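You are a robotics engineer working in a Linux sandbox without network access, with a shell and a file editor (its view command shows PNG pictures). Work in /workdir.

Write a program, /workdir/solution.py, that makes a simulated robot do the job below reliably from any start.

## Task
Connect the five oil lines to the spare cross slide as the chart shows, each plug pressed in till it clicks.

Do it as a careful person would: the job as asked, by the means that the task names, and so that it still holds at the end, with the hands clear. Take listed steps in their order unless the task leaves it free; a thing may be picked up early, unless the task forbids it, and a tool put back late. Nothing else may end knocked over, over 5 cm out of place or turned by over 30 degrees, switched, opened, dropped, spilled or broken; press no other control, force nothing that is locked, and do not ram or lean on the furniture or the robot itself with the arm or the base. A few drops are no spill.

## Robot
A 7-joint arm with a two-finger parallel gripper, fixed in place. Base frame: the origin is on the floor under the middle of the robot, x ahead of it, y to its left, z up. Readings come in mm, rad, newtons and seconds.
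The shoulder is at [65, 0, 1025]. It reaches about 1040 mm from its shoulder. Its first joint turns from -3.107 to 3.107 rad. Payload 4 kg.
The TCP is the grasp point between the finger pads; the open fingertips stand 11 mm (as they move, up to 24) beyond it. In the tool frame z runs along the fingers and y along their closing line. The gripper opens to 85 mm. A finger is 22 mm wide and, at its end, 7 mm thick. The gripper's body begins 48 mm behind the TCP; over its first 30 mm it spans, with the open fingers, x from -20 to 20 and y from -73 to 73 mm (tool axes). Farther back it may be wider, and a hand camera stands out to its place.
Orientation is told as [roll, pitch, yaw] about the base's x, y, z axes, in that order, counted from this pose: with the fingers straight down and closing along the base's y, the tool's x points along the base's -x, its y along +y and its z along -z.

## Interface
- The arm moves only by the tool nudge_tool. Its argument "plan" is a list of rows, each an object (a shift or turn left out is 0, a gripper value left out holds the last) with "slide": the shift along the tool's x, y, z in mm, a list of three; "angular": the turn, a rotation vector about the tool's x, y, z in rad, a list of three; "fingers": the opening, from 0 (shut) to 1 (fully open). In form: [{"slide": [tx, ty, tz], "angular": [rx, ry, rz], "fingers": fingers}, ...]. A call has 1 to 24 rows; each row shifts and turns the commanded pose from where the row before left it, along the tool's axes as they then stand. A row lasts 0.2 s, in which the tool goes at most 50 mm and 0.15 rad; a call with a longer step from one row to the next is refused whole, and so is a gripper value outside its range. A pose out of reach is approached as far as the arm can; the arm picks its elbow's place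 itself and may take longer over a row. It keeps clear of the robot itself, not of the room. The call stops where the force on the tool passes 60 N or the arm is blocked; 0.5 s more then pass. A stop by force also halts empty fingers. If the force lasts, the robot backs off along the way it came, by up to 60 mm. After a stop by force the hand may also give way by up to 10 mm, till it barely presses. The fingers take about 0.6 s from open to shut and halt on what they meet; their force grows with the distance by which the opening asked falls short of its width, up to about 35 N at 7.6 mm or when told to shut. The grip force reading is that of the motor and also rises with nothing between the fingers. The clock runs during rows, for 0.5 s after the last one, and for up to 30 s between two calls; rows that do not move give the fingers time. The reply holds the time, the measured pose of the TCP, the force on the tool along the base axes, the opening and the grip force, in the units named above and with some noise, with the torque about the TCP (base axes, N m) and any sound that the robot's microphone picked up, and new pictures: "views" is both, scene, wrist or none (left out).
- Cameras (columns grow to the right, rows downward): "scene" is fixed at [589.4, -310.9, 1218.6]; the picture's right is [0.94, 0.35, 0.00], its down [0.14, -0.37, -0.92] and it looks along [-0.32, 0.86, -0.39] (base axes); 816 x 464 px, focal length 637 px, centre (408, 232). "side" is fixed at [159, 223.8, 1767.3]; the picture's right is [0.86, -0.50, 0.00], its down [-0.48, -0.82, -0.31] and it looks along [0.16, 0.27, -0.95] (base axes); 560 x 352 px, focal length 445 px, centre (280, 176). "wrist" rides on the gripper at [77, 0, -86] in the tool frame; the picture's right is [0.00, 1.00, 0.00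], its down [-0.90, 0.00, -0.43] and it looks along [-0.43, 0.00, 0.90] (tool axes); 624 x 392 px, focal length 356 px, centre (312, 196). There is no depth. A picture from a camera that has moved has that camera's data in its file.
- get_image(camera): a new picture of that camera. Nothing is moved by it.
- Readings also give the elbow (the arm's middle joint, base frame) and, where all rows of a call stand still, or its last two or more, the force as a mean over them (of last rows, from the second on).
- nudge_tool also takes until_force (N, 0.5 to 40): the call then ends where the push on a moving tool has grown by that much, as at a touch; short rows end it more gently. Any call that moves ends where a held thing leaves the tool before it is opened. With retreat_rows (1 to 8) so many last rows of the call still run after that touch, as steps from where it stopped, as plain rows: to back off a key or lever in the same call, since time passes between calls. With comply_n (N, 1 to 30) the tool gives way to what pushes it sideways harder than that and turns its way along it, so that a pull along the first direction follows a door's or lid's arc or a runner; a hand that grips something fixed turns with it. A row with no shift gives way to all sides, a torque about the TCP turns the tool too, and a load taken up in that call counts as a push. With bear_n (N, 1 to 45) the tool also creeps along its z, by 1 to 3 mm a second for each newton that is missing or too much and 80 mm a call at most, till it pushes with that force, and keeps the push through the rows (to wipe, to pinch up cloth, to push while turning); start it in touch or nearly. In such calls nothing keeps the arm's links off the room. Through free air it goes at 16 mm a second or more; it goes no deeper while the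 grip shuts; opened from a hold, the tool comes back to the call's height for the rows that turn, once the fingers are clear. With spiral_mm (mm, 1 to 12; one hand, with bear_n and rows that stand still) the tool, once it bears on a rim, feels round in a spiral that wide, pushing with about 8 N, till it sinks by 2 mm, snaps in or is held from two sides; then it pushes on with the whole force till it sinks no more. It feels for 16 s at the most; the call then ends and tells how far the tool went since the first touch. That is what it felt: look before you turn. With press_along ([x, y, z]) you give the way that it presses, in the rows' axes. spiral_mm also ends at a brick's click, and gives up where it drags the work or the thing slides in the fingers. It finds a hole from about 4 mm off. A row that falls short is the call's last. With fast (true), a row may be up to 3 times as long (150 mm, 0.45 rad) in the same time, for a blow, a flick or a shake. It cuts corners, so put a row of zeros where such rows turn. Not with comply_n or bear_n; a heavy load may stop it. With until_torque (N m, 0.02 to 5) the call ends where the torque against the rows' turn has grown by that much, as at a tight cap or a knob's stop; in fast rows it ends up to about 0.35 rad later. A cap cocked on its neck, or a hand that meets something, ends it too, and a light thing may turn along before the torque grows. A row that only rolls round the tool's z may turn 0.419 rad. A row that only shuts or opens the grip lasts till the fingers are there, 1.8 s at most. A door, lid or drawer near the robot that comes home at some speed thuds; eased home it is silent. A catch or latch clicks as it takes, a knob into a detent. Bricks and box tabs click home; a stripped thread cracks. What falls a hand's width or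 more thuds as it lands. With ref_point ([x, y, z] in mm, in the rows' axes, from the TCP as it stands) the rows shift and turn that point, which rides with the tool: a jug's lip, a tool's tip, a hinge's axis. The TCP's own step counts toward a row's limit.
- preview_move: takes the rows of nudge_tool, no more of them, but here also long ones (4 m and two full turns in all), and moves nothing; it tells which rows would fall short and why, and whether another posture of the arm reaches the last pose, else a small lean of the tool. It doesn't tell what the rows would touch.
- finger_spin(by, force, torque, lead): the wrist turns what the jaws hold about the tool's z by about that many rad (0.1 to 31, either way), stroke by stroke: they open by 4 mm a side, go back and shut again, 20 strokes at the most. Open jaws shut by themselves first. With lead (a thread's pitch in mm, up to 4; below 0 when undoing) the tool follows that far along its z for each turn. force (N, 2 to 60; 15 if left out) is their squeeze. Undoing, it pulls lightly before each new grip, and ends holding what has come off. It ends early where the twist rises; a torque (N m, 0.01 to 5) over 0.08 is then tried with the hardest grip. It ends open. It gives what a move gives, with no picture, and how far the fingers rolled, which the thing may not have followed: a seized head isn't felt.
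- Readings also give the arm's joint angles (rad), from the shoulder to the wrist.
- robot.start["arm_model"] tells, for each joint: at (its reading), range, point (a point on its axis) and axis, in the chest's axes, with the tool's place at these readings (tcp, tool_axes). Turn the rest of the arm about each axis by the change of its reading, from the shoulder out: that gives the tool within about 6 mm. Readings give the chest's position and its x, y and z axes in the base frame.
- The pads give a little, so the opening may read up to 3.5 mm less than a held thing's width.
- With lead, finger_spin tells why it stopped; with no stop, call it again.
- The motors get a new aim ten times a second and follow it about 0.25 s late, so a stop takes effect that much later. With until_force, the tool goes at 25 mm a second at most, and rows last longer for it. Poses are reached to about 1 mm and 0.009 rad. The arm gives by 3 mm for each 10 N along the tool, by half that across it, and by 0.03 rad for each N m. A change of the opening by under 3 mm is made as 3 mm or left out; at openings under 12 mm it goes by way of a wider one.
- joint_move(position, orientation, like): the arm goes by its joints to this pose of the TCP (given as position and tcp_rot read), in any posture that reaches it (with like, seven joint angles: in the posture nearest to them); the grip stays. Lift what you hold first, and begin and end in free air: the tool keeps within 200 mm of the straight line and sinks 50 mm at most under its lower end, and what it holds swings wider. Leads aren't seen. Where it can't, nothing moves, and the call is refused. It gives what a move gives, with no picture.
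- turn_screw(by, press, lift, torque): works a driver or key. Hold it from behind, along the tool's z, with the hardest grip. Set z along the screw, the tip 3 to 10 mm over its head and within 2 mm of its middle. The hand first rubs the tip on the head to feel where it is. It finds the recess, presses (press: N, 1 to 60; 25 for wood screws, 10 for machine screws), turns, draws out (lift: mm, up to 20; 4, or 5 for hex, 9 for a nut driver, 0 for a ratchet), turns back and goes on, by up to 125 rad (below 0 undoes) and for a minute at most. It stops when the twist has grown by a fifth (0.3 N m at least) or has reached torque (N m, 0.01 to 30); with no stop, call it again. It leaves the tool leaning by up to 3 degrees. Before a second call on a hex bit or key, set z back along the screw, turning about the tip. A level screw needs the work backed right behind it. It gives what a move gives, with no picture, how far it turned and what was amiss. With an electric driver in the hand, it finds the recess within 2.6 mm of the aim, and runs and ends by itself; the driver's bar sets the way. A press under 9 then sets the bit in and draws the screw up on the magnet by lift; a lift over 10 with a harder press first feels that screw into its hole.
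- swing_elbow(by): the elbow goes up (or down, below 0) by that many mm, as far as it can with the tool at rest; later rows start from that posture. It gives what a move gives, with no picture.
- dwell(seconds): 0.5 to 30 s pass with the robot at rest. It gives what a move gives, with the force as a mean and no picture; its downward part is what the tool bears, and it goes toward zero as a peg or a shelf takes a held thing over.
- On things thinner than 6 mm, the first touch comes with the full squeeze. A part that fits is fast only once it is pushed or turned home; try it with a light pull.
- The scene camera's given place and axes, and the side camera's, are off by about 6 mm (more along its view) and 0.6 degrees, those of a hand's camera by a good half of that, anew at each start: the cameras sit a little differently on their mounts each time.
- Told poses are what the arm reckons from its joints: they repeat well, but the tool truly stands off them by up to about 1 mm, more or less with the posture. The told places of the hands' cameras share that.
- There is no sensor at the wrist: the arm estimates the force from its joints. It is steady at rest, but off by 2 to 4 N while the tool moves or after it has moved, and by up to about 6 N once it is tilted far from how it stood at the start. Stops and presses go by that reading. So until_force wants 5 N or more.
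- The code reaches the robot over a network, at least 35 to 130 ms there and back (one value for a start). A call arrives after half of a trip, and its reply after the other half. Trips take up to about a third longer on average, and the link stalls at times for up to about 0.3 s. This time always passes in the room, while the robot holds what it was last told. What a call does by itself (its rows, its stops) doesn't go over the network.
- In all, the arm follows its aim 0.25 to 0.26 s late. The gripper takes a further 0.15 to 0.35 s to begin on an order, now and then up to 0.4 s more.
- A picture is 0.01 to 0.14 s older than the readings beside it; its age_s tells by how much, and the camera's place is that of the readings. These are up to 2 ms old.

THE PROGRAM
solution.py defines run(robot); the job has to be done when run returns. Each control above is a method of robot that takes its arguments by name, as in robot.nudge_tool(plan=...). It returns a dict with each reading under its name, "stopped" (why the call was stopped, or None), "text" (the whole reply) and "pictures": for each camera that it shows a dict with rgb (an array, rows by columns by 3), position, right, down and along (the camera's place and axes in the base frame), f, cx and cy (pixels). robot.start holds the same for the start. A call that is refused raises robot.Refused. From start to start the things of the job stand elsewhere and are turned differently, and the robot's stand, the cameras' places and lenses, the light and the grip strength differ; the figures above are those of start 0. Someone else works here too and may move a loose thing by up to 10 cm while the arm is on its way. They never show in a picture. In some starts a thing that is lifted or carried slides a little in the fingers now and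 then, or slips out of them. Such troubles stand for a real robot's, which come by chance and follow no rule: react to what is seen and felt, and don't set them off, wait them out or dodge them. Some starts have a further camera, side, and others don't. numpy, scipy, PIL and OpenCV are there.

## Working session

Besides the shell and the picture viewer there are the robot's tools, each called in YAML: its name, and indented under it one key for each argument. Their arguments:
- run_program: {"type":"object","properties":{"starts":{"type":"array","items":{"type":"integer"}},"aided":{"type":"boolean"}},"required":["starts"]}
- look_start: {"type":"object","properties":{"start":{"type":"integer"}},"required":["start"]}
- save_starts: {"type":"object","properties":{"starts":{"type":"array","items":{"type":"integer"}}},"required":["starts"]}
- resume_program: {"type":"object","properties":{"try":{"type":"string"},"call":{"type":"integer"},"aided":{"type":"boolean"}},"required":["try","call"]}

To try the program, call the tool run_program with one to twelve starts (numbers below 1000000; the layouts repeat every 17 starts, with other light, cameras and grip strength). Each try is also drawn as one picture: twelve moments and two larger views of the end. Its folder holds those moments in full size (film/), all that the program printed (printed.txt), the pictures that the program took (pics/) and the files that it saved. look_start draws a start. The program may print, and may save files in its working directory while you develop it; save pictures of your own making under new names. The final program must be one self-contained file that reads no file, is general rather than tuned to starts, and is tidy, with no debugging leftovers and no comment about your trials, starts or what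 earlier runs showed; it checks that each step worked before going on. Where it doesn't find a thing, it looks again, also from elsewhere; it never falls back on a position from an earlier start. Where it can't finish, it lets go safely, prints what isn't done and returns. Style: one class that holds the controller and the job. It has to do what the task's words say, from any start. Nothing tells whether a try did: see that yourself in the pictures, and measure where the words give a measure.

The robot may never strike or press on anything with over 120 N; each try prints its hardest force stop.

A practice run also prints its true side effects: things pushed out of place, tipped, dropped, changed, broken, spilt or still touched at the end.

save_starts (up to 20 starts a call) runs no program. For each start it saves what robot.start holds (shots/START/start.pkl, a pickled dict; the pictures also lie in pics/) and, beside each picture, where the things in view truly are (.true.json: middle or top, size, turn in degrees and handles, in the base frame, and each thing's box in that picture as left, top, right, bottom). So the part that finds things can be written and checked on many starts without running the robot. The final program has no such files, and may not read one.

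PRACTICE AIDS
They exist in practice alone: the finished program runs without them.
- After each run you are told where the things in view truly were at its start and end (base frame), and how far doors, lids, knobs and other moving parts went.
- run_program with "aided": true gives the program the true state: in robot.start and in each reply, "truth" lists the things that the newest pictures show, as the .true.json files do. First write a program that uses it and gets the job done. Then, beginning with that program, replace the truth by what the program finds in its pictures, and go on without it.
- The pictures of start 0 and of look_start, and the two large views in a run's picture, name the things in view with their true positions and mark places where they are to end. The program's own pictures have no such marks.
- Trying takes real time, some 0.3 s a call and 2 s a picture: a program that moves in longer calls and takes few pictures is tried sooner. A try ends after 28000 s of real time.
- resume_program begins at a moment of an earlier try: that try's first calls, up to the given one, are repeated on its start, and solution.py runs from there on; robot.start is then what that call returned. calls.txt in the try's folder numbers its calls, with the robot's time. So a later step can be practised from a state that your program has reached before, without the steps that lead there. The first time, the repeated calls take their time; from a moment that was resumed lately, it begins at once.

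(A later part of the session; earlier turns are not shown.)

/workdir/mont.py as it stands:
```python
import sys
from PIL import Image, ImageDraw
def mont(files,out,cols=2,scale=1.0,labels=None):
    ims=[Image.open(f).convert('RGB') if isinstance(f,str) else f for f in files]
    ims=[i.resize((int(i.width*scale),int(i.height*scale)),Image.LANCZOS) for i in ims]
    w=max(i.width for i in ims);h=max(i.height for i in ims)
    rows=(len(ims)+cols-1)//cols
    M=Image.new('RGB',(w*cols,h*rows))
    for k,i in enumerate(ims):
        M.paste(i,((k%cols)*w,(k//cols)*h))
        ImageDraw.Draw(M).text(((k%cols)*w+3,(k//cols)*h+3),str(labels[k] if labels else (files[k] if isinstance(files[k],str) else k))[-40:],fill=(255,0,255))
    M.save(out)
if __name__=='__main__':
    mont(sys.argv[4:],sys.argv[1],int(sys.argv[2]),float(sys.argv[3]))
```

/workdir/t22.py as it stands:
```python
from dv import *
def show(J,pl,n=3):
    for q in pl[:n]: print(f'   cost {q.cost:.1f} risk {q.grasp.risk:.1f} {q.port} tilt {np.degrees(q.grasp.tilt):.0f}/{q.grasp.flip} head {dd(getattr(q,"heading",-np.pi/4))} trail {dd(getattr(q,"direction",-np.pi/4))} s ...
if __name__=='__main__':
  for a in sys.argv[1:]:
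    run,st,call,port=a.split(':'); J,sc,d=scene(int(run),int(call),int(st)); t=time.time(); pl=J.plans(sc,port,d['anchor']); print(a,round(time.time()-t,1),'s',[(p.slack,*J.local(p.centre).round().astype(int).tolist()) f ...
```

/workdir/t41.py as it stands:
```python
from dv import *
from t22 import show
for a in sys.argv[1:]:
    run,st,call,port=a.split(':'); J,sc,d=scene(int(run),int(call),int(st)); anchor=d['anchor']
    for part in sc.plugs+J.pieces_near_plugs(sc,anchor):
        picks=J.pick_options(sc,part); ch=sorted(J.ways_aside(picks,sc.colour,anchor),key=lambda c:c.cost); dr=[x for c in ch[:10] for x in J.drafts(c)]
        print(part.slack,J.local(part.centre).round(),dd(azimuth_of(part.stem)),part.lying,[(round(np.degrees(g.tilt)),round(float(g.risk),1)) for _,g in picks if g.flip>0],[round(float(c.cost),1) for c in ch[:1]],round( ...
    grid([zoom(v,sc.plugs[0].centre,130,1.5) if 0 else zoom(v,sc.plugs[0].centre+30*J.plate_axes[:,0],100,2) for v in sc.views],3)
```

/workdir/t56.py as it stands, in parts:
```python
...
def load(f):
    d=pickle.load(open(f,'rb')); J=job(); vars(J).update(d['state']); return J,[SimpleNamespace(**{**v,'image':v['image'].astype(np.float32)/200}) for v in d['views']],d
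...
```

```bash
cd /workdir && cat dv.py; cat t51.py; cat t54.py; cat e10.py
```

```text
import pickle,glob,os,sys,json,time
from PIL import Image
from mont import mont
exec(open('job.py').read())
np.set_printoptions(suppress=True,linewidth=170,precision=2)
START=pickle.load(open('shots/0/start.pkl','rb'))
def job(d=None):
    J=OilLineJob(SimpleNamespace(start=START))
    if d: J.origin=d['origin']; J.plate_axes=d['axes']; J.mount_error=d['mount']
    return J
def surveys():
    for f in sorted(glob.glob('runs/01[34]_*/survey.pkl')):
        d=pickle.load(open(f,'rb')); J=job(d)
        for v in d['views']: v['view']=J.remounted(J.view_of(v['pic']),J.mount_error)
        d['name']=f.split('/')[1]; yield J,d
def true_plugs(truth,colour):
    return [(np.array(t['centre'],float),level(np.radians(t['yaw']+90.))) for t in truth if t['name']==colour+' plug']
def u8(im): return (np.clip(im,0,1)*255).astype(np.uint8)
def zoom(view,P,r=40,k=3):
    c=project(view,P).round().astype(int); im=Image.fromarray(u8(view.image)).crop((c[0]-r,c[1]-r,c[0]+r,c[1]+r)); return im.resize((2*r*k,2*r*k),Image.BICUBIC)
def overlay(view,plugs,P,r=60,k=3,maps=None,pts=None):
    c=project(view,P).round().astype(int)
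    img=view.image if maps is None else np.dstack([maps[...,0],maps[...,1],view.image.mean(2)*.6])
    im=np.array(Image.fromarray(u8(img)).crop((c[0]-r,c[1]-r,c[0]+r,c[1]+r)).resize((int(2*r*k),int(2*r*k)),Image.BICUBIC))
    f=lambda X:tuple((((project(view,X)-c+r+.5)*k-.5)).round().astype(int).tolist())
    for X in (pts if pts is not None else []): cv2.circle(im,f(X),0,(0,255,255),-1)
    for p in plugs:
        n=unit(np.cross(p.stem,p.centre-view.place)); Q=[p.centre+a*p.stem+b*n for a,b in((-22,0),(-14,0),(-14,8.8),(14,8.8),(14,3),(27,3),(27,-3),(14,-3),(14,-8.8),(-14,-8.8),(-14,0))]
        cv2.polylines(im,[np.array([f(q) for q in Q])],False,(255,0,255),1); cv2.putText(im,f'{100*p.score:.0f}',f(p.centre),0,.4,(0,255,255))
    return Image.fromarray(im)
if os.path.exists('tmp/m1.png'): os.remove('tmp/m1.png')
CHART={'red': '1B', 'blue': '2A', 'yellow': '3E', 'green': '4D', 'white': '5C'}
dd=lambda a: round(np.degrees(wrap(a+np.pi/4)))
def rundir(n,start=None): return sorted(glob.glob(f'runs/{n:03d}_start{"*" if start is None else start}'))[0]
def scene(n,call,start=None):
    d=pickle.load(open(f'{rundir(n,start)}/scene_{call}.pkl','rb')); J=job(); vars(J).update(d['state'])
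    views=[SimpleNamespace(**{**v,'image':v['image'].astype(np.float32)/200}) for v in d['views']]; it=iter(views)
    J.look=lambda *a,**k: next(it)
    return J,J.inspect(d['colour'],d['near'],d['anchor']),d
def pics(run,start):
    """wrist views of a run as (name, view)"""
    J=job(); st=sorted(glob.glob(f'{rundir(run,start)}/state_*.pkl'),key=lambda f:int(f.split('_')[-1][:-4])); vars(J).update(pickle.load(open(st[-1],'rb'))); out=[]
    for f in sorted(glob.glob(f'{rundir(run,start)}/pics/*_wrist.png')):
        m=json.load(open(f[:-3]+'json')); m=m.get('camera',m) if isinstance(m.get('camera'),dict) else m
        out.append((f.split('/')[-1][:3],f,m))
    return J,out
def load_view(J,f,m): return J.remounted(J.view_of({**m,'rgb':np.array(Image.open(f).convert('RGB'))}),J.mount_error)
def grid(ims,cols,path='tmp/m1.png'):
    w=max(i.width for i in ims); h=max(i.height for i in ims); im=Image.new('RGB',(w*cols,h*((len(ims)+cols-1)//cols)))
    for n,i in enumerate(ims): im.paste(i,(n%cols*w,n//cols*h))
    im.save(path)
from dv import *
"""views of scenes: run:start:call[:view]"""
ims=[]
for a in sys.argv[1:]:
    x=list(map(int,a.split(':'))); run,st,call=x[:3]; f=f'{rundir(run,st)}/scene_{call}.pkl'
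    d=pickle.load(open(f if os.path.exists(f) else f.replace('scene_','sock_'),'rb'))
    for i in (x[3:] or (0,1,2)):
        im=Image.fromarray(u8(d['views'][i]['image']/200.)).crop((92,0,532,330)); ims.append(im)
grid(ims,3)
from dv import *
"""zoom on a port: run:start:file:port"""
ims=[]
for a in sys.argv[1:]:
    run,st,f,port=a.split(':'); d=pickle.load(open(f'{rundir(int(run),int(st))}/{f}.pkl','rb')); J=job(); vars(J).update(d['state'])
    for v in d['views']:
        v=SimpleNamespace(**{**v,'image':v['image'].astype(np.float32)/200}); ims.append(zoom(v,J.rim(port)+8*UP,45,1).resize((220,220),Image.BICUBIC))
grid(ims,6)
def run(robot):
    J=debug(robot)
    try: J.work()
    except Exception as e: print("ERR",e,traceback.format_exc()[-500:] if not isinstance(e,RuntimeError) else "")
    J.finish(); pickle.dump(J.robot.log,open('joints.pkl','wb'))
    print('SEATED',''.join(sorted(J.seated)),J.reply['clock'],J.robot.npic); print(' '*3000)
```

```bash
cd /workdir && python t41.py 33:105:1080:1 | cut -c1-200; cat runs/033_start105/pics/004_wrist.json | head -c 600; ls runs/033_start105/pics | grep -c true; python - <<'E'
import json
print(json.dumps(json.load(open('/workdir/shots/0/pics/000_scene.true.json')))[:1500])
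E
```

```text
0 [-191.  155.    8.] -161 True [] [] 99.0
37.83194670740315 [-157.  169.    3.] -158 True [] [] 99.0
53.17493952432274 [-142.  172.    3.] -165 True [] [] 99.0
68.78709367058455 [-127.  178.    3.] -160 True [] [] 99.0
84.39336473769174 [-113.  183.    3.] -157 True [] [] 99.0
99.71726629831547 [-99. 190.   3.] -154 True [] [] 99.0
115.25032816083473 [-85. 197.   3.] -153 True [] [] 99.0
130.33225818750515 [-71. 203.   3.] -159 True [] [] 99.0
145.719769271828 [-56. 206.   3.] -166 True [] [] 99.0
0 [-191.  155.    8.] -161 True [] [] 99.0
{"position": [410.7, 439.3, 1139.6], "right": [0.7804, -0.6252, -0.0035], "down": [-0.6252, -0.7804, 0.0016], "along": [-0.0038, 0.001, -1.0], "f": 356.0, "cx": 312.0, "cy": 196.0, "age_s": 0.021}0
{"time_s": 0.0, "things": [{"name": "red oil line", "centre": [562.0, 384.0, 743.0], "corners": [[543.0, 329.0, 742.0], [620.0, 431.0, 748.0], [587.0, 455.0, 748.0], [518.0, 348.0, 742.0]], "top_z": 748.0, "box": [534, 336, 626, 390]}, {"name": "red plug", "centre": [600.0, 473.0, 748.0], "size": [16.0, 18.0, 49.0], "yaw": -35.0, "tilt": 90, "foot_top_z": [736.0, 760.0], "box": [598, 323, 625, 342]}, {"name": "red plug", "centre": [633.0, 450.0, 748.0], "size": [16.0, 18.0, 49.0], "yaw": -35.0, "tilt": 90, "foot_top_z": [736.0, 760.0], "box": [623, 337, 650, 356]}, {"name": "blue oil line", "centre": [251.0, 707.0, 743.0], "corners": [[325.0, 723.0, 748.0], [306.0, 759.0, 748.0], [193.0, 696.0, 742.0], [206.0, 667.0, 742.0]], "top_z": 748.0, "box": [390, 225, 465, 243]}, {"name": "blue plug", "centre": [325.0, 769.0, 748.0], "size": [16.0, 18.0, 49.0], "yaw": -62.0, "tilt": 90, "foot_top_z": [736.0, 760.0], "box": [460, 220, 485, 231]}, {"name": "blue plug", "centre": [344.0, 734.0, 748.0], "size": [16.0, 18.0, 49.0], "yaw":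 -62.0, "tilt": 90, "foot_top_z": [736.0, 760.0], "box": [464, 229, 491, 239]}, {"name": "yellow oil line", "centre": [421.0, 263.0, 743.0], "corners": [[494.0, 279.0, 748.0], [475.0, 315.0, 748.0], [365.0, 251.0, 742.0], [379.0, 223.0, 741.0]], "top_z": 748.0, "box": [386, 378, 503, 416]}, {"name": "yellow plug", "centre": [495.0, 325.0, 748.0], "size": [16.0, 18.0, 49.0], "yaw": -62.0, "tilt": 90, "foot_top_z": [736.0, 760.0], "box": [494, 370, 534, 387]
```

View /workdir/tmp/m1.png

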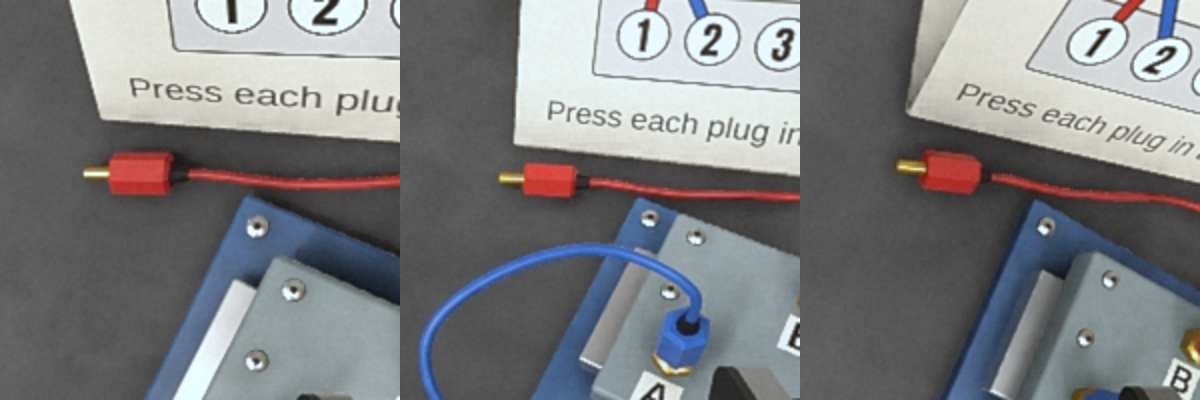

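```bash
cd /workdir && grep -h -o 'tilt [0-9]* *rim.*' runs/03[0-3]_*/printed.txt | grep -v 'NOT IN' | sed 's/  */ /g; s/\. / /g; s/\.\]/]/g; s/\[ */[/g; s/ \]/]/g' > tmp/ins.txt; wc -l tmp/ins.txt; grep -v 'press [-0-9.]* \[[^]]*\] click z[01]; eased [-0-9.]* z[01];\( shoulder [-0-9.]*\)\? left' tmp/ins.txt | grep -v BESIDE | sed 's/ eased [-0-9.]* z-\?[0-9]*;//g; s/ at \[[^]]*\]//; s/\[[^]]*\]//g; s/  */ /g' | cut -c1-150 | grep -v 'click z[01]; left z[01]$' | head -70
```

```text
341 tmp/ins.txt
tilt 7 rim 1.1 taps 4.3 press 12.1 z8; press 4.6 click z-1; left z0
tilt 3 rim 1.8 taps 6.7 press -0.1 z2; press 7.7 click z2; left z3
tilt 3 rim 0.2 taps 5.1 press 7.7 z3; press 3.2 click z-1; left z0
tilt 0 rim 1.0 taps 7.7 press 3.1 click z-1; left z0
tilt 7 rim 3.3 taps 0.6 0.1 5.2 press 12.0 z8; ! 672 nudge_tool snap stopped in row 1: the held thing left the tool; the commanded pose is 
tilt 0 rim -0.0 taps 5.6 press 7.8 z4; ! 845 nudge_tool snap stopped in row 1: the force on the tool passed its limit at 60 N (the 
tilt 5 rim 1.7 taps 4.9 press 10.5 z6; press 5.2 click z0; shoulder 7.2 0.4; left z0
tilt 14 rim 0.1 taps 0.6 0.4 0.8 0.4 0.6 0.8 0.6 0.8 0.8 1.4 0.8 5.6 press 7.1 z2; press -0.8 z0; ! 237 nudge_tool stopped in row 3: the held thing le
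tilt 4 rim -1.3 taps -0.2 6.6 press 9.9 z6; press 1.8 click z0; shoulder 3.0 -2.8; left z0
tilt 15 rim -0.4 taps -0.2 -0.1 0.0 -0.1 0.0 -0.1 -0.2 0.1 0.2 6.0 press 8.0 z3; press -4.0 ; eased 0.2; shoulder -7.1 -7.4; DRAWN;# 967 t=1619 blue->
tilt 1 rim -0.7 taps 5.9 press 4.2 click z0; ! 575 swing_elbow SHORT 
tilt 2 rim 0.6 taps 0.1 0.6 0.3 0.3 0.6 0.4 0.6 5.2 press 7.6 z4; press 4.8 click z-1; shoulder 4.5 0.0; left z0
tilt 4 rim 0.1 taps 4.9 press 9.4 z5; ! 797 swing_elbow SHORT 
tilt 7 rim 0.2 taps 0.4 0.1 0.8 0.4 0.2 0.5 0.3 0.5 0.2 5.5 press 0.8 click z-1; left z0
tilt 10 rim 1.0 taps 0.2 0.6 0.1 0.7 0.2 0.5 0.2 5.0 press 5.6 z9; press -12.9 z-1; shoulder 3.6 -14.7; DRAWN z-7; line near socket yellow 60 
tilt 14 rim 0.9 taps 0.9 0.5 3.9 press 13.7 z9; press -4.2 z-10; shoulder -7.1 -5.5; DRAWN z-10;# 355 t=569 green->D
tilt 2 rim 0.4 taps 7.2 press 8.2 z3; press 2.8 click z0; shoulder 2.0 -2.2; left z0
tilt 1 rim -0.8 taps 7.1 press 4.1 click z0; ! 1123 swing_elbow SHORT 
tilt 1 rim -0.2 taps 6.8 press 6.3 z2; press 9.6 z1; shoulder 5.6 5.2; DRAWN z2;# 595 t=1083 white->C
tilt 7 rim -0.5 taps 4.8 press 11.8 z8; press 7.3 click z0; ! 693 nudge_tool stopped in row 3: the held thing left the tool; the commanded pose is 
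tilt 1 rim 1.6 taps 7.2 press 4.2 click z0; ! 980 swing_elbow SHORT 
tilt 3 rim 0.1 taps 7.3 press 1.6 click z0; ! 1102 swing_elbow SHORT 
tilt 1 rim 3.1 taps 6.8 press 3.7 click z-1; left z0
tilt 1 rim 0.4 taps 7.4 press -1.9 z3; press 4.7 click z0; shoulder 3.7 -0.1; left z0
tilt 1 rim -0.3 taps 4.3 press 8.4 z4; press 5.2 click z-1; shoulder 5.2 0.6; left z0
tilt 5 rim 0.2 taps 0.3 0.3 4.5 press 11.4 z7; press 2.5 click z0; shoulder 4.7 -2.0; left z0
tilt 9 rim -0.9 taps 0.0 0.2 -0.1 0.2 0.1 0.2 0.3 0.4 0.2 8.8 press 8.0 z4; press -4.4 ; eased 0.1; shoulder -7.0 -5.1; DRAWN;# 465 t=652 green->4
tilt 0 rim -0.0 taps 7.1 press 4.0 click z-1; left z0
tilt 1 rim 0.7 taps 7.9 press 5.9 z2; press 7.3 click z2; shoulder 3.1 4.2; DRAWN z3; ! 782 nudge_tool pop 
tilt 2 rim -0.2 taps 7.8 press 6.1 z2; press 4.0 click z-1; shoulder 1.6 -0.6; left z0
tilt 1 rim 0.1 taps 2.0 7.4 press 4.0 click z0; ! 1137 swing_elbow SHORT 
tilt 4 rim 0.1 taps 0.4 0.1 0.8 0.5 0.6 1.0 1.5 5.4 press 5.1 z2; press -2.4 z-2; shoulder -5.5 -5.8; DRAWN z-2;# 170 t=204 yellow->E
tilt 14 rim -0.4 taps 0.0 0.5 0.5 1.0 2.0 3.4 press 8.1 z3; press -2.1 z-7; shoulder -5.4 -5.4; DRAWN z-7; line near socket yellow 102 
tilt 3 rim 1.4 taps 0.1 0.3 0.0 0.3 0.4 0.2 0.3 0.3 7.6 press 8.3 z4; press 4.5 click z0; shoulder 4.8 -0.3; left z0
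tilt 1 rim -0.1 taps 7.5 press 4.0 click z0; ! 1317 swing_elbow SHORT 
tilt 3 rim -0.6 taps 4.9 press 9.0 z5; press 4.2 click z0; shoulder 5.0 -0.2; left z0
tilt 4 rim 0.8 taps -0.1 0.0 7.1 press 6.3 z4; press 5.8 click z0; shoulder 4.9 0.9; left z0
tilt 0 rim 0.4 taps 7.6 press 4.0 click z0; ! 585 swing_elbow SHORT 
tilt 5 rim 2.0 taps 7.0 press 5.3 z2; press 7.5 click z2; ! 670 nudge_tool stopped in row 3: the held thing left the tool; the commanded pose is 
tilt 12 rim 1.0 taps 0.1 0.0 3.7 press 9.8 z9; press 4.1 click z0; shoulder 9.9 -0.1; left z0
tilt 1 rim -0.1 taps 0.4 7.4 press 3.3 click z-1; left z0
tilt 1 rim -0.1 taps 7.1 press 4.3 click z-1; shoulder -1.7 left z0
tilt 1 rim 0.0 taps 7.5 press 4.0 click z-1; shoulder -0.9 left z0
tilt 3 rim 0.4 taps 5.3 press 3.9 click z0; ! 839 swing_elbow SHORT 
tilt 6 rim -0.8 taps 0.0 6.2 press 11.3 z7; wiggle 8; shoulder 5.2 press 2.9 click z0; again -1.8; left z0
tilt 1 rim 0.2 taps 7.3 press 6.0 z2; wiggle 8; shoulder 5.0 press 8.0 z1; again 3.8; DRAWN z2; line near socket yellow 267 
tilt 1 rim 1.6 taps 7.0 press 5.2 click z1; shoulder 3.9 ! 1146 nudge_tool stopped in row 1: the arm was blocked (hand on something outside); the 
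tilt 3 rim 1.2 taps 1.5 7.7 press 3.7 click z0; ! 1611 swing_elbow SHORT 
tilt 1 rim 0.0 taps 7.8 press 3.4 click z-1; shoulder 0.6 left z0
tilt 4 rim -1.1 taps 0.6 5.0 press 0.8 click z-1; shoulder 1.0 left z0
tilt 9 rim 0.5 taps 4.1 press 12.2 z9; wiggle 9; shoulder -6.8 press -3.6 z1; again -6.8; DRAWN z2;# 1152 t=1859 red->B
tilt 0 rim -0.3 taps 8.0 press 2.7 click z-1; shoulder -1.0 left z0
tilt 1 rim 0.9 taps 8.1 press 2.7 click z-1; shoulder 2.0 left z0
tilt 1 rim 0.9 taps 0.2 0.4 8.1 press 1.2 click z-1; shoulder -0.1 left z0
tilt 3 rim 0.7 taps 0.4 5.8 press 6.1 z2; wiggle 9; shoulder 2.1 press 5.8 click z2; again 2.4; left z3
tilt 1 rim 0.7 taps 0.2 0.4 7.7 press 3.9 click z0; ! 998 swing_elbow SHORT 
tilt 10 rim -9.0 taps ! 1142 swing_elbow SHORT 
tilt 1 rim 1.5 taps 6.7 press 4.4 click z0; ! 1289 nudge_tool pop 
tilt 1 rim 2.0 taps 7.6 press 4.0 click z0; ! 1375 swing_elbow SHORT 
tilt 0 rim -0.1 taps 6.8 press 4.2 click z0; shoulder 10.5 ! 1611 nudge_tool stopped in row 1: the force on the tool passed its limit at 60 N (the 
tilt 1 rim 0.8 taps 7.7 press 3.9 click z-1; shoulder -2.9 left z0
tilt 1 rim -0.8 taps 6.9 press 4.2 click z0; shoulder -2.2 ! 1061 nudge_tool SHORT 
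tilt 1 rim 0.0 taps 7.0 press 4.3 click z0; ! 1134 swing_elbow SHORT 
tilt 2 rim 0.6 taps 6.9 press 3.7 click z0; ! 84 swing_elbow SHORT 
tilt 1 rim 0.3 taps 1.4 0.0 7.3 press 4.5 click z0; ! 853 swing_elbow SHORT 
```

```bash
cd /workdir && cat parts/30_plug.py | head -150; ls runs/033_start102/sock* runs/033_start111/sock* | tr '\n' ' '
```

```text
    # ---------------------------------------------------------------- plugs

    def local(self, points):
        return (points - self.origin) @ self.plate_axes

    def ground(self, points, margin=0.0):
        """The height of the bench, the plate or its fittings under these points."""
        u, v, _ = np.moveaxis(self.local(points), -1, 0)
        height = np.zeros_like(u)
        for u0, u1, v0, v1, top in BLOCKS:
            inside = (u > u0 - margin) & (u < u1 + margin) & (v > v0 - margin) & (v < v1 + margin)
            height = np.maximum(height, inside * top)
        for port_u, port_v in PORTS.values():
            height = np.maximum(height, RIM * (np.hypot(u - port_u, v - port_v) < 10 + margin))
        return self.origin[2] + height

    def paint(self, view, colour, distance):
        """How surely each pixel shows this colour, for things at about this distance."""
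        if colour == 'white':
            pale = cv2.GaussianBlur(view.image.min(2), (0, 0), 0.7)
            window = np.ones((int(26 * view.f / distance) | 1,) * 2, np.uint8)
            around = cv2.morphologyEx(view.image.max(2), cv2.MORPH_OPEN, window)
            return (ramp(pale / (around + 0.04), 1.2, 1.9) * ramp(pale / (view.image.max(2) + 0.01), 0.65, 0.8)
                    * ramp(pale / (cv2.dilate(pale, window, iterations=2) + 0.01), 0.38, 0.58))
        hue, saturation, value = cv2.split(
            cv2.cvtColor(cv2.GaussianBlur(view.image, (0, 0), 0.7), cv2.COLOR_RGB2HSV))
        hue = (hue + 60) % 360 - 60
        low, low_fade, high, high_fade, full = PAINTS[colour]
        paint = (ramp(hue, low - low_fade, low) * ramp(hue, high + high_fade, high)
                 * ramp(saturation, 0.35 * full, full) * ramp(value, 0.05, 0.12))
        if colour == 'blue':  # the plate is blue too, but duller
            pixels = np.stack(np.meshgrid(*map(np.arange, hue.shape[::-1])), -1)
            low, high = self.origin[2] + np.array([5, BLOCKS[1][4] - 1])
            on_plate = ((self.ground(on_plane(view, pixels, low), 6) > low)
                        & (self.ground(on_plane(view, pixels, high), -2) < high))
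            chroma = saturation * value
            shades = chroma[on_plate & (abs(hue - 216) < 10) & (saturation > 0.25)]
            if len(shades) > 1500:
                paint[on_plate] *= ramp(chroma[on_plate] / np.percentile(shades, 70), 1.1, 1.45)
        return paint

    def painted(self, views, colour, near):
        """The views, each with maps of a plug's colour, bridged under crossing lines, and of brass."""
        result = []
        for view in views:
            distance = np.linalg.norm(near - view.place)
            disc = cv2.getStructuringElement(cv2.MORPH_ELLIPSE, (int(8 * view.f / distance) | 1,) * 2)
            body, value = self.paint(view, colour, distance), view.image.max(2)
            bright = ramp(value / (cv2.morphologyEx(value, cv2.MORPH_CLOSE, disc) + 0.01), 0.55, 0.75)
            body = np.maximum(body, bright * cv2.morphologyEx(body, cv2.MORPH_CLOSE, disc))
            result.append(SimpleNamespace(**vars(view), maps=np.dstack([body, self.paint(view, 'brass', distance)])))
        return result

    @staticmethod
    def in_sight(view, points):
        """Which points lie in the picture and clear of the open fingers."""
        offset = abs((project(view, points) - view.centre) / view.centre)
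        x, y, z = np.moveaxis((points - view.place) @ view.axes, -1, 0)
        return (offset.max(-1) < 0.96) & ((y < 0.13 * z) | (abs(x) < 0.3 * z))

    def plug_score(self, views, centres, stems, template=TEMPLATE):
        """How well plugs with these centres and stem directions fit the views; 1 is perfect."""
        along, across, outward, bulge = template.T[:4, :, None]
        total, seen = 0, 0
        for view in views:
            sight = unit(centres - view.place)
            side = unit(np.cross(stems, sight) + 1e-9)
            forward = np.cross(sight, side)
            slant = abs(dot(stems, sight))[:, None, None]
            points = (centres[:, None] + along * stems[:, None] + across * side[:, None]
                      + (outward + bulge * slant) * forward[:, None])
            visible = self.in_sight(view, centres)
            total += visible * np.einsum('nkc,kc->n', sample(view.maps, project(view, points)), template[:, 4:])
            seen += visible
        return total / np.maximum(seen, min(2, len(views)))

    def refine_plug(self, views, centre, stem, spread=3.0, lying=False):
        """The best fitting plug near this one; a lying one is kept flat on the bench."""
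        def pose(x):
            free = [1, 1, not lying]
            return x[:, :3] * free + lying * UP * (self.origin[2] + LYING_HEIGHT), unit(x[:, 3:] * free)

        best, score = self.climb(lambda x: self.plug_score(views, *pose(x)), np.r_[centre, 20 * stem], spread)
        centres, stems = pose(best[None])
        return SimpleNamespace(centre=centres[0], stem=stems[0], lying=lying, radius=9.25, pinch=False, slack=0,
                               score=score)

    def settle_plug(self, views, centre, stem):
        """Refines a plug's pose, and lays it exactly flat if it rests on the bench."""
        plug = self.refine_plug(views, centre, stem)
        height = plug.centre[2] - self.origin[2] - LYING_HEIGHT
        if height < 2.5 and abs(plug.stem[2]) < 0.12 - min(height, 0) / 20:
            flat = self.refine_plug(views, plug.centre, plug.stem, 1.0, lying=True)
            if flat.score > plug.score - (0.15 - height / 40 if height < 0 else 0.04):
                return flat
        return plug

    def find_plugs(self, views, colour, near, radius):
        """The loose plugs of a colour round a place, best first. One view finds lying ones only."""
        views = self.painted(views, colour, near)
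        lying = len(views) == 1
        steps = np.arange(-radius, radius, 4.0)
        heights = self.origin[2] + LYING_HEIGHT + np.arange(0, 1 if lying else 76, 5.0)
        spots = np.stack(np.meshgrid(near[0] + steps, near[1] + steps, heights), -1).reshape(-1, 3)
        evidence, seen = np.ones(len(spots)), 0
        for view in views:
            scale = view.f / np.linalg.norm(near - view.place)
            solid = cv2.GaussianBlur(view.maps[..., 0], (0, 0), 4 * scale)
            stem_near = cv2.dilate(view.maps[..., 1], np.ones((int(48 * scale),) * 2, np.uint8))
            visible = self.in_sight(view, spots)
            values = sample(solid * (0.5 + 0.5 * stem_near), project(view, spots))
            evidence = np.where(visible, np.minimum(evidence, values), evidence)
            seen += visible
        evidence *= seen >= min(2, len(views))
        spots = spots[np.argsort(-evidence)[:min(1500, (evidence > 0.35).sum())]]
        spots = spots[spots[:, 2] > self.ground(spots, -3) + 4]
        stems = np.concatenate([level(np.linspace(0, 2 * np.pi, count, False)) * np.cos(dip) - UP * np.sin(dip)
                                for dip, count in ((0, 24), (0.45, 18), (0.9, 12), (1.35, 5), (-0.45, 18))
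                                if dip == 0 or not lying])
        centres, stems = np.repeat(spots, len(stems), 0), np.tile(stems, (len(spots), 1))
        if not len(centres):
            return []
        rough = np.concatenate([self.plug_score(views, centres[i:i + 4000], stems[i:i + 4000], ROUGH)
                                for i in range(0, len(centres), 4000)])
        keep = np.argsort(-rough)[:5000]
        centres, stems = centres[keep], stems[keep]
        scores = self.plug_score(views, centres, stems)
        plugs = []
        for _ in range(8):
            if scores.max() < 0.25:
                break
            i = np.argmax(scores)
            plug = (self.refine_plug(views, centres[i], stems[i], lying=True) if lying
                    else self.settle_plug(views, centres[i], stems[i]))
            scores[(np.linalg.norm(centres - centres[i], axis=1) < 12) & (stems @ stems[i] > 0.5)] = 0
            if plug.score > 0.6:
                scores[np.linalg.norm(centres - plug.centre, axis=1) < 16] = 0
            plugs.append(plug)
        plugs.sort(key=lambda plug: -plug.score)
        return [plug for i, plug in enumerate(plugs) if plug.score > 0.2
                and all(np.linalg.norm(plug.centre - other.centre) > 16 for other in plugs[:i])]

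runs/033_start102/sock_1052.pkl runs/033_start102/sock_1164.pkl runs/033_start102/sock_1250.pkl runs/033_start102/sock_1275.pkl runs/033_start102/sock_1356.pkl runs/033_start102/sock_1395.pkl runs/033_start102/sock_1431.pkl runs/033_start102/sock_1464.pkl runs/033_start102/sock_1501.pkl runs/033_start102/sock_1538.pkl runs/033_start102/sock_222.pkl runs/033_start102/sock_316.pkl runs/033_start102/sock_402.pkl runs/033_start102/sock_496.pkl runs/033_start102/sock_631.pkl runs/033_start102/sock_655.pkl runs/033_start102/sock_746.pkl runs/033_start102/sock_840.pkl runs/033_start102/sock_861.pkl runs/033_start102/sock_959.pkl runs/033_start111/sock_1025.pkl runs/033_start111/sock_1072.pkl runs/033_start111/sock_1102.pkl runs/033_start111/sock_1162.pkl runs/033_start111/sock_1204.pkl runs/033_start111/sock_1234.pkl runs/033_start111/sock_1315.pkl runs/033_start111/sock_1421.pkl runs/033_start111/sock_1476.pkl runs/033_start111/sock_1528.pkl runs/033_start111/sock_1637.pkl runs/033_start111/sock_1658.pkl runs/033_start111/sock_1689.pkl runs/033_start111/sock_1720.pkl runs/033_start111/sock_1753.pkl runs/033_start111/sock_1784.pkl runs/033_start111/sock_196.pkl runs/033_start111/sock_282.pkl runs/033_start111/sock_377.pkl runs/033_start111/sock_396.pkl runs/033_start111/sock_414.pkl runs/033_start111/sock_540.pkl runs/033_start111/sock_621.pkl runs/033_start111/sock_653.pkl runs/033_start111/sock_685.pkl runs/033_start111/sock_773.pkl runs/033_start111/sock_884.pkl runs/033_start111/sock_915.pkl 
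```

```bash
cd /workdir && python t51.py 33:102:1052 33:111:1234 33:111:377
```

```text
(no output)
```

View /workdir/tmp/m1.png

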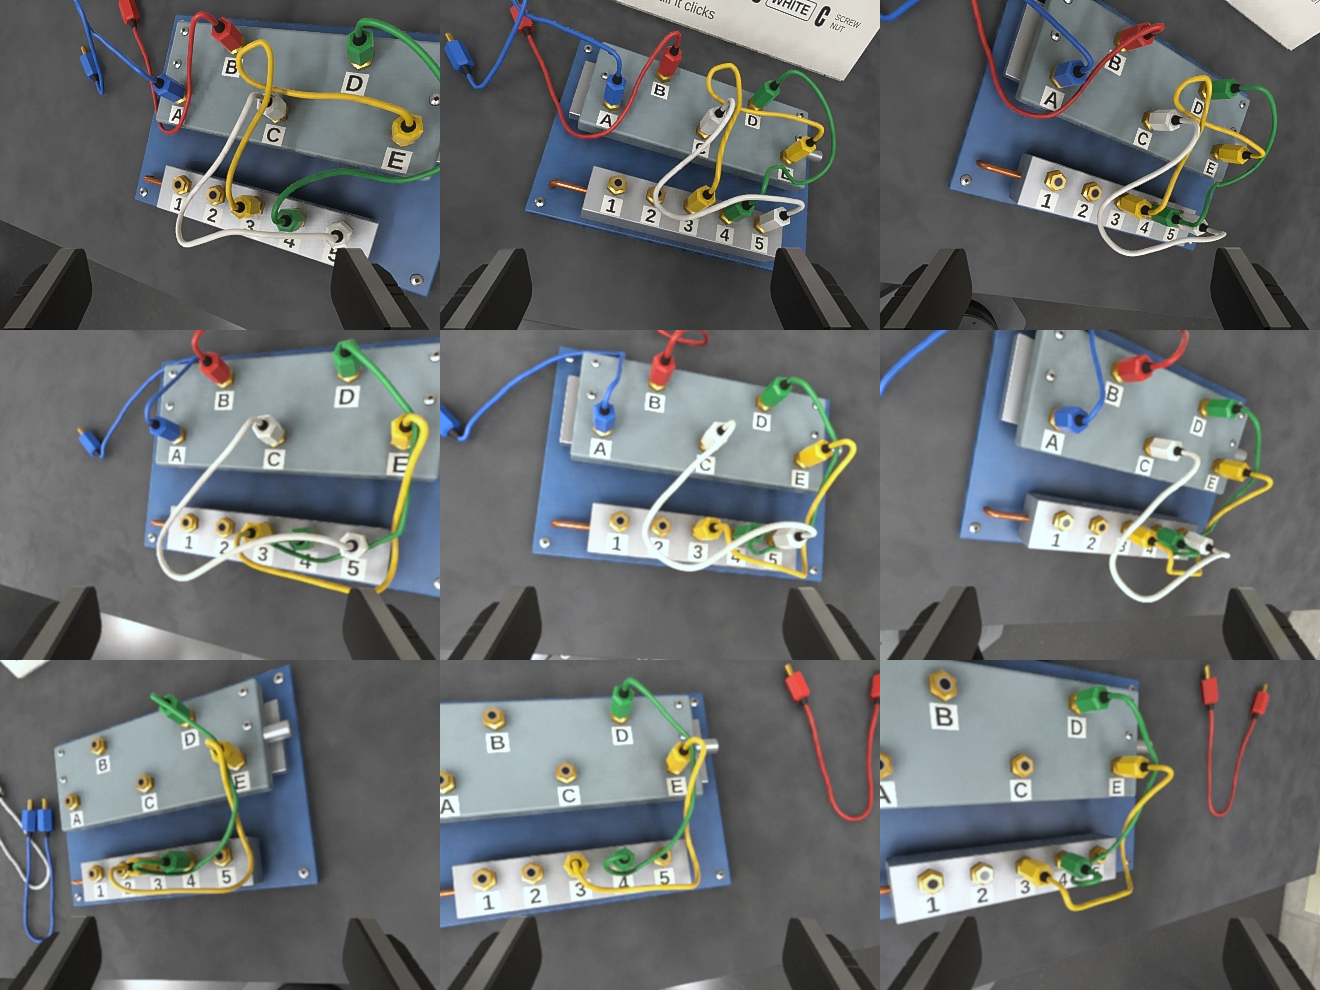

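```bash
cd /workdir && python - <<'E'
import re,glob,collections
rows=[]
for d in sorted(glob.glob('runs/03[0-3]_*')):
    t=open(d+'/printed.txt').read()
    for b in re.split(r'(?=# \d+ t=)',t):
        m=re.search(r'press (-?[\d.]+) \[([^\]]*)\] (click )?z(-?\d+)',b); l=re.search(r'(left|DRAWN) z(-?\d+)',b)
        if m and m[3] and l: rows.append((float(m[1]),int(l[2]),l[1],float(m[2].split()[2]),d[5:]))
h=collections.defaultdict(list)
for p,z,k,f,d in rows: h[round(p*2)/2].append(z)
for p in sorted(h): print(p,dict(collections.Counter(h[p])))
print([r for r in rows if r[0]>4.6 or r[1]>0])
E
python t51.py 33:111:1666:1 33:111:1697:1 33:111:1730:1 33:82:363:1 33:82:458:1 33:82:1194:1; python t22.py 33:111:1730:2 33:82:458:4
```

```text
-4.5 {0: 1}
-1.5 {0: 1}
-1.0 {0: 1}
-0.5 {0: 1, 2: 1}
0.0 {0: 1}
0.5 {0: 1}
1.0 {0: 4}
1.5 {0: 1}
2.0 {0: 2}
2.5 {0: 8}
3.0 {0: 26}
3.5 {0: 59}
4.0 {0: 155}
4.5 {0: 26}
5.0 {1: 1}
[(-0.3, 2, 'left', 23.0, '032_start111'), (5.2, 1, 'left', 27.0, '033_start102')]
33:111:1730:2 6.1 s [(0, -216, 135, 8)]
   cost 12.3 risk 1.2 None tilt 85/1 head 0 trail 150 spin 51 top 53 0 True [-216.  135.    8.] [-260.  175.    9.]
   cost 12.7 risk 1.6 None tilt 75/1 head 0 trail 150 spin 51 top 54 0 True [-216.  135.    8.] [-260.  175.    9.]
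   cost 13.4 risk 1.5 None tilt 65/1 head 0 trail 150 spin 51 top 54 0 True [-216.  135.    8.] [-260.  175.    9.]
33:82:458:4 10.5 s [(np.float64(37.471055654677826), 234, 150, 3), (np.float64(53.31499384019468), 219, 154, 3), (np.float64(68.6527167481356), 204, 158, 3), (np.float64(84.06552431573589), 190, 165, 3), (np.float64(99.37158448357722), 177, 171, 9), (np.float64(114.6364723806372), 164, 179, 13), (np.float64(130.22282241564457), 152, 189, 15), (np.float64(145.6014309475087), 140, 198, 19), (0, 270, 140, 8)]
   cost 15.3 risk 1.7 None tilt 85/1 head 0 trail 40 spin 25 top 110 53.31499384019468 True [219. 154.   3.] [242. 130.   9.]
   cost 15.5 risk 1.9 None tilt 85/-1 head 0 trail 40 spin 25 top 110 53.31499384019468 True [219. 154.   3.] [242. 130.   9.]
   cost 15.5 risk 1.9 None tilt 65/1 head 0 trail 40 spin 25 top 112 53.31499384019468 True [219. 154.   3.] [242. 130.   9.]
```

View /workdir/tmp/m1.png

```text
The path /workdir/tmp/m1.png does not exist. Please provide a valid path.
```

```bash
cd /workdir && python t51.py 33:111:1666:1 33:111:1697:1 33:111:1730:1 33:82:363:1 33:82:458:1 33:82:1194:1; cp tmp/m1.png tmp/m2.png
```

```text
(no output)
```

View /workdir/tmp/m2.png

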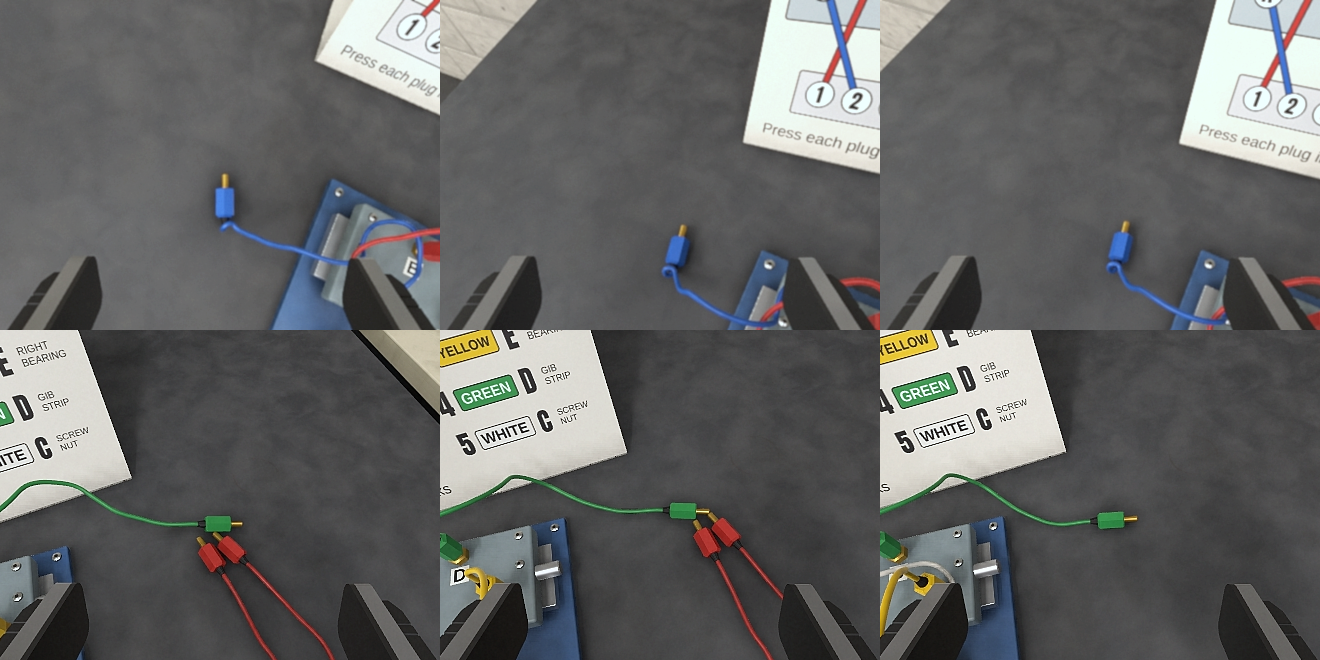

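```bash
cd /workdir && cat > t58.py <<'E'
import re,glob,sys,numpy as np,collections
rows=[]
for d in sorted(sum([glob.glob(f'runs/{int(r):03d}_*') for r in sys.argv[1:]],[])):
    t=open(d+'/printed.txt').read()
    for b in re.split(r'(?=# \d+ t=)',t):
        m=re.search(r'tilt (\d+) +rim (-?[\d.]+) taps((?: -?[\d.]+)*) at \[ *(\S+) +(\S+?) *\]',b); g=re.search(r'tilt (\d+)/(-?1)',b); p=re.match(r'# \d+ t=\d+ \w+->(\w)',b)
        if m and g: rows.append((int(m[1]),float(m[2]),len(m[3].split()),float(m[3].split()[-1]),float(m[4]),float(m[5]),int(g[1]),int(g[2]),p[1],d[5:]))
R=np.array([r[:8] for r in rows]); print(len(R),'taps',sorted(collections.Counter(R[:,2].astype(int).tolist()).items()))
for lo,hi in ((0,1),(2,3),(4,6),(7,20)):
    k=(R[:,0]>=lo)&(R[:,0]<=hi); print('tilt',lo,hi,k.sum(),'x',R[k,4].mean().round(1),R[k,4].std().round(1),'y',R[k,5].mean().round(1),R[k,5].std().round(1),'depth',np.percentile(R[k,3],[5,50]).round(1),'ntaps',R[k,2].mean().round(1))
for r in rows:
    if r[2]>3 or r[0]>6: print(*r)
E
python t58.py 30 31 32 33; grep -h -o 'tilt [0-9]* *rim.*NOT IN' runs/03[0-3]_*/printed.txt | cut -c1-130
```

```text
340 taps [(1, 262), (2, 22), (3, 38), (4, 1), (5, 2), (6, 3), (8, 3), (9, 1), (10, 5), (12, 1), (13, 2)]
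tilt 0 1 176 x -0.0 0.9 y -0.1 0.6 depth [5.3 7.2] ntaps 1.2
tilt 2 3 103 x 0.2 1.3 y -0.1 0.7 depth [5.1 7.1] ntaps 1.6
tilt 4 6 44 x 0.3 1.7 y -0.0 0.8 depth [4.6 7. ] ntaps 2.1
tilt 7 20 17 x 1.8 2.9 y -0.2 1.3 depth [3.6 4.8] ntaps 5.8
7 1.1 1 4.3 2.0 -0.1 65 1 3 030_start70
3 0.6 6 6.5 1.0 -1.1 45 1 D 030_start70
8 -0.1 13 4.1 5.2 0.8 35 1 B 030_start75
7 3.3 3 5.2 1.9 -1.0 55 1 5 030_start82
7 0.8 3 4.7 1.6 2.4 45 1 1 030_start84
5 9.5 10 5.1 3.7 -0.8 35 1 3 031_start100
14 0.1 12 5.6 -5.4 -0.6 65 1 3 031_start101
7 -1.1 1 4.7 -0.7 0.6 55 1 4 031_start86
15 -0.4 10 6.0 4.5 -3.3 45 -1 A 031_start86
2 0.6 8 5.2 -4.1 -0.6 35 1 A 031_start90
7 0.7 3 5.4 2.5 0.3 75 -1 5 031_start92
7 0.2 10 5.5 3.7 -0.6 35 1 D 031_start97
10 1.0 8 5.0 -3.3 -0.6 55 1 C 031_start97
1 -0.5 6 7.6 1.1 -0.7 45 1 C 031_start97
14 0.9 3 3.9 2.0 0.2 45 1 D 031_start99
7 -0.5 1 4.8 1.6 0.3 65 1 C 032_start102
9 -0.9 10 8.8 6.1 -1.0 65 1 4 032_start105
4 0.1 8 5.4 -2.5 -1.8 55 1 E 032_start108
14 -0.4 6 3.4 3.7 -1.4 35 1 2 032_start108
3 1.4 9 7.6 -4.0 0.9 55 -1 2 032_start108
12 1.0 3 3.7 2.6 0.4 55 1 B 032_start111
3 0.7 5 6.4 1.0 1.2 45 -1 D 032_start112
8 -0.6 10 5.5 4.0 -1.6 55 1 1 033_start100
1 0.7 13 8.0 4.6 0.1 75 -1 3 033_start105
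2 -0.2 4 7.7 -0.2 -0.2 35 1 D 033_start105
5 2.1 5 7.0 -0.8 1.7 55 1 4 033_start105
9 0.5 1 4.1 -1.2 1.9 65 1 B 033_start106
tilt 7   rim -0.2 taps 0.5 0.9 3.7 NOT IN
tilt 7   rim 0.2 taps 0.3 0.3 1.0 0.6 0.8 0.5 0.7 0.7 0.5 0.6 1.0 0.6 1.5 0.8 0.5 0.6 0.9 0.8 0.5 NOT IN
tilt 17   rim -4.9 taps NOT IN
tilt 1   rim -8.9 taps NOT IN
```

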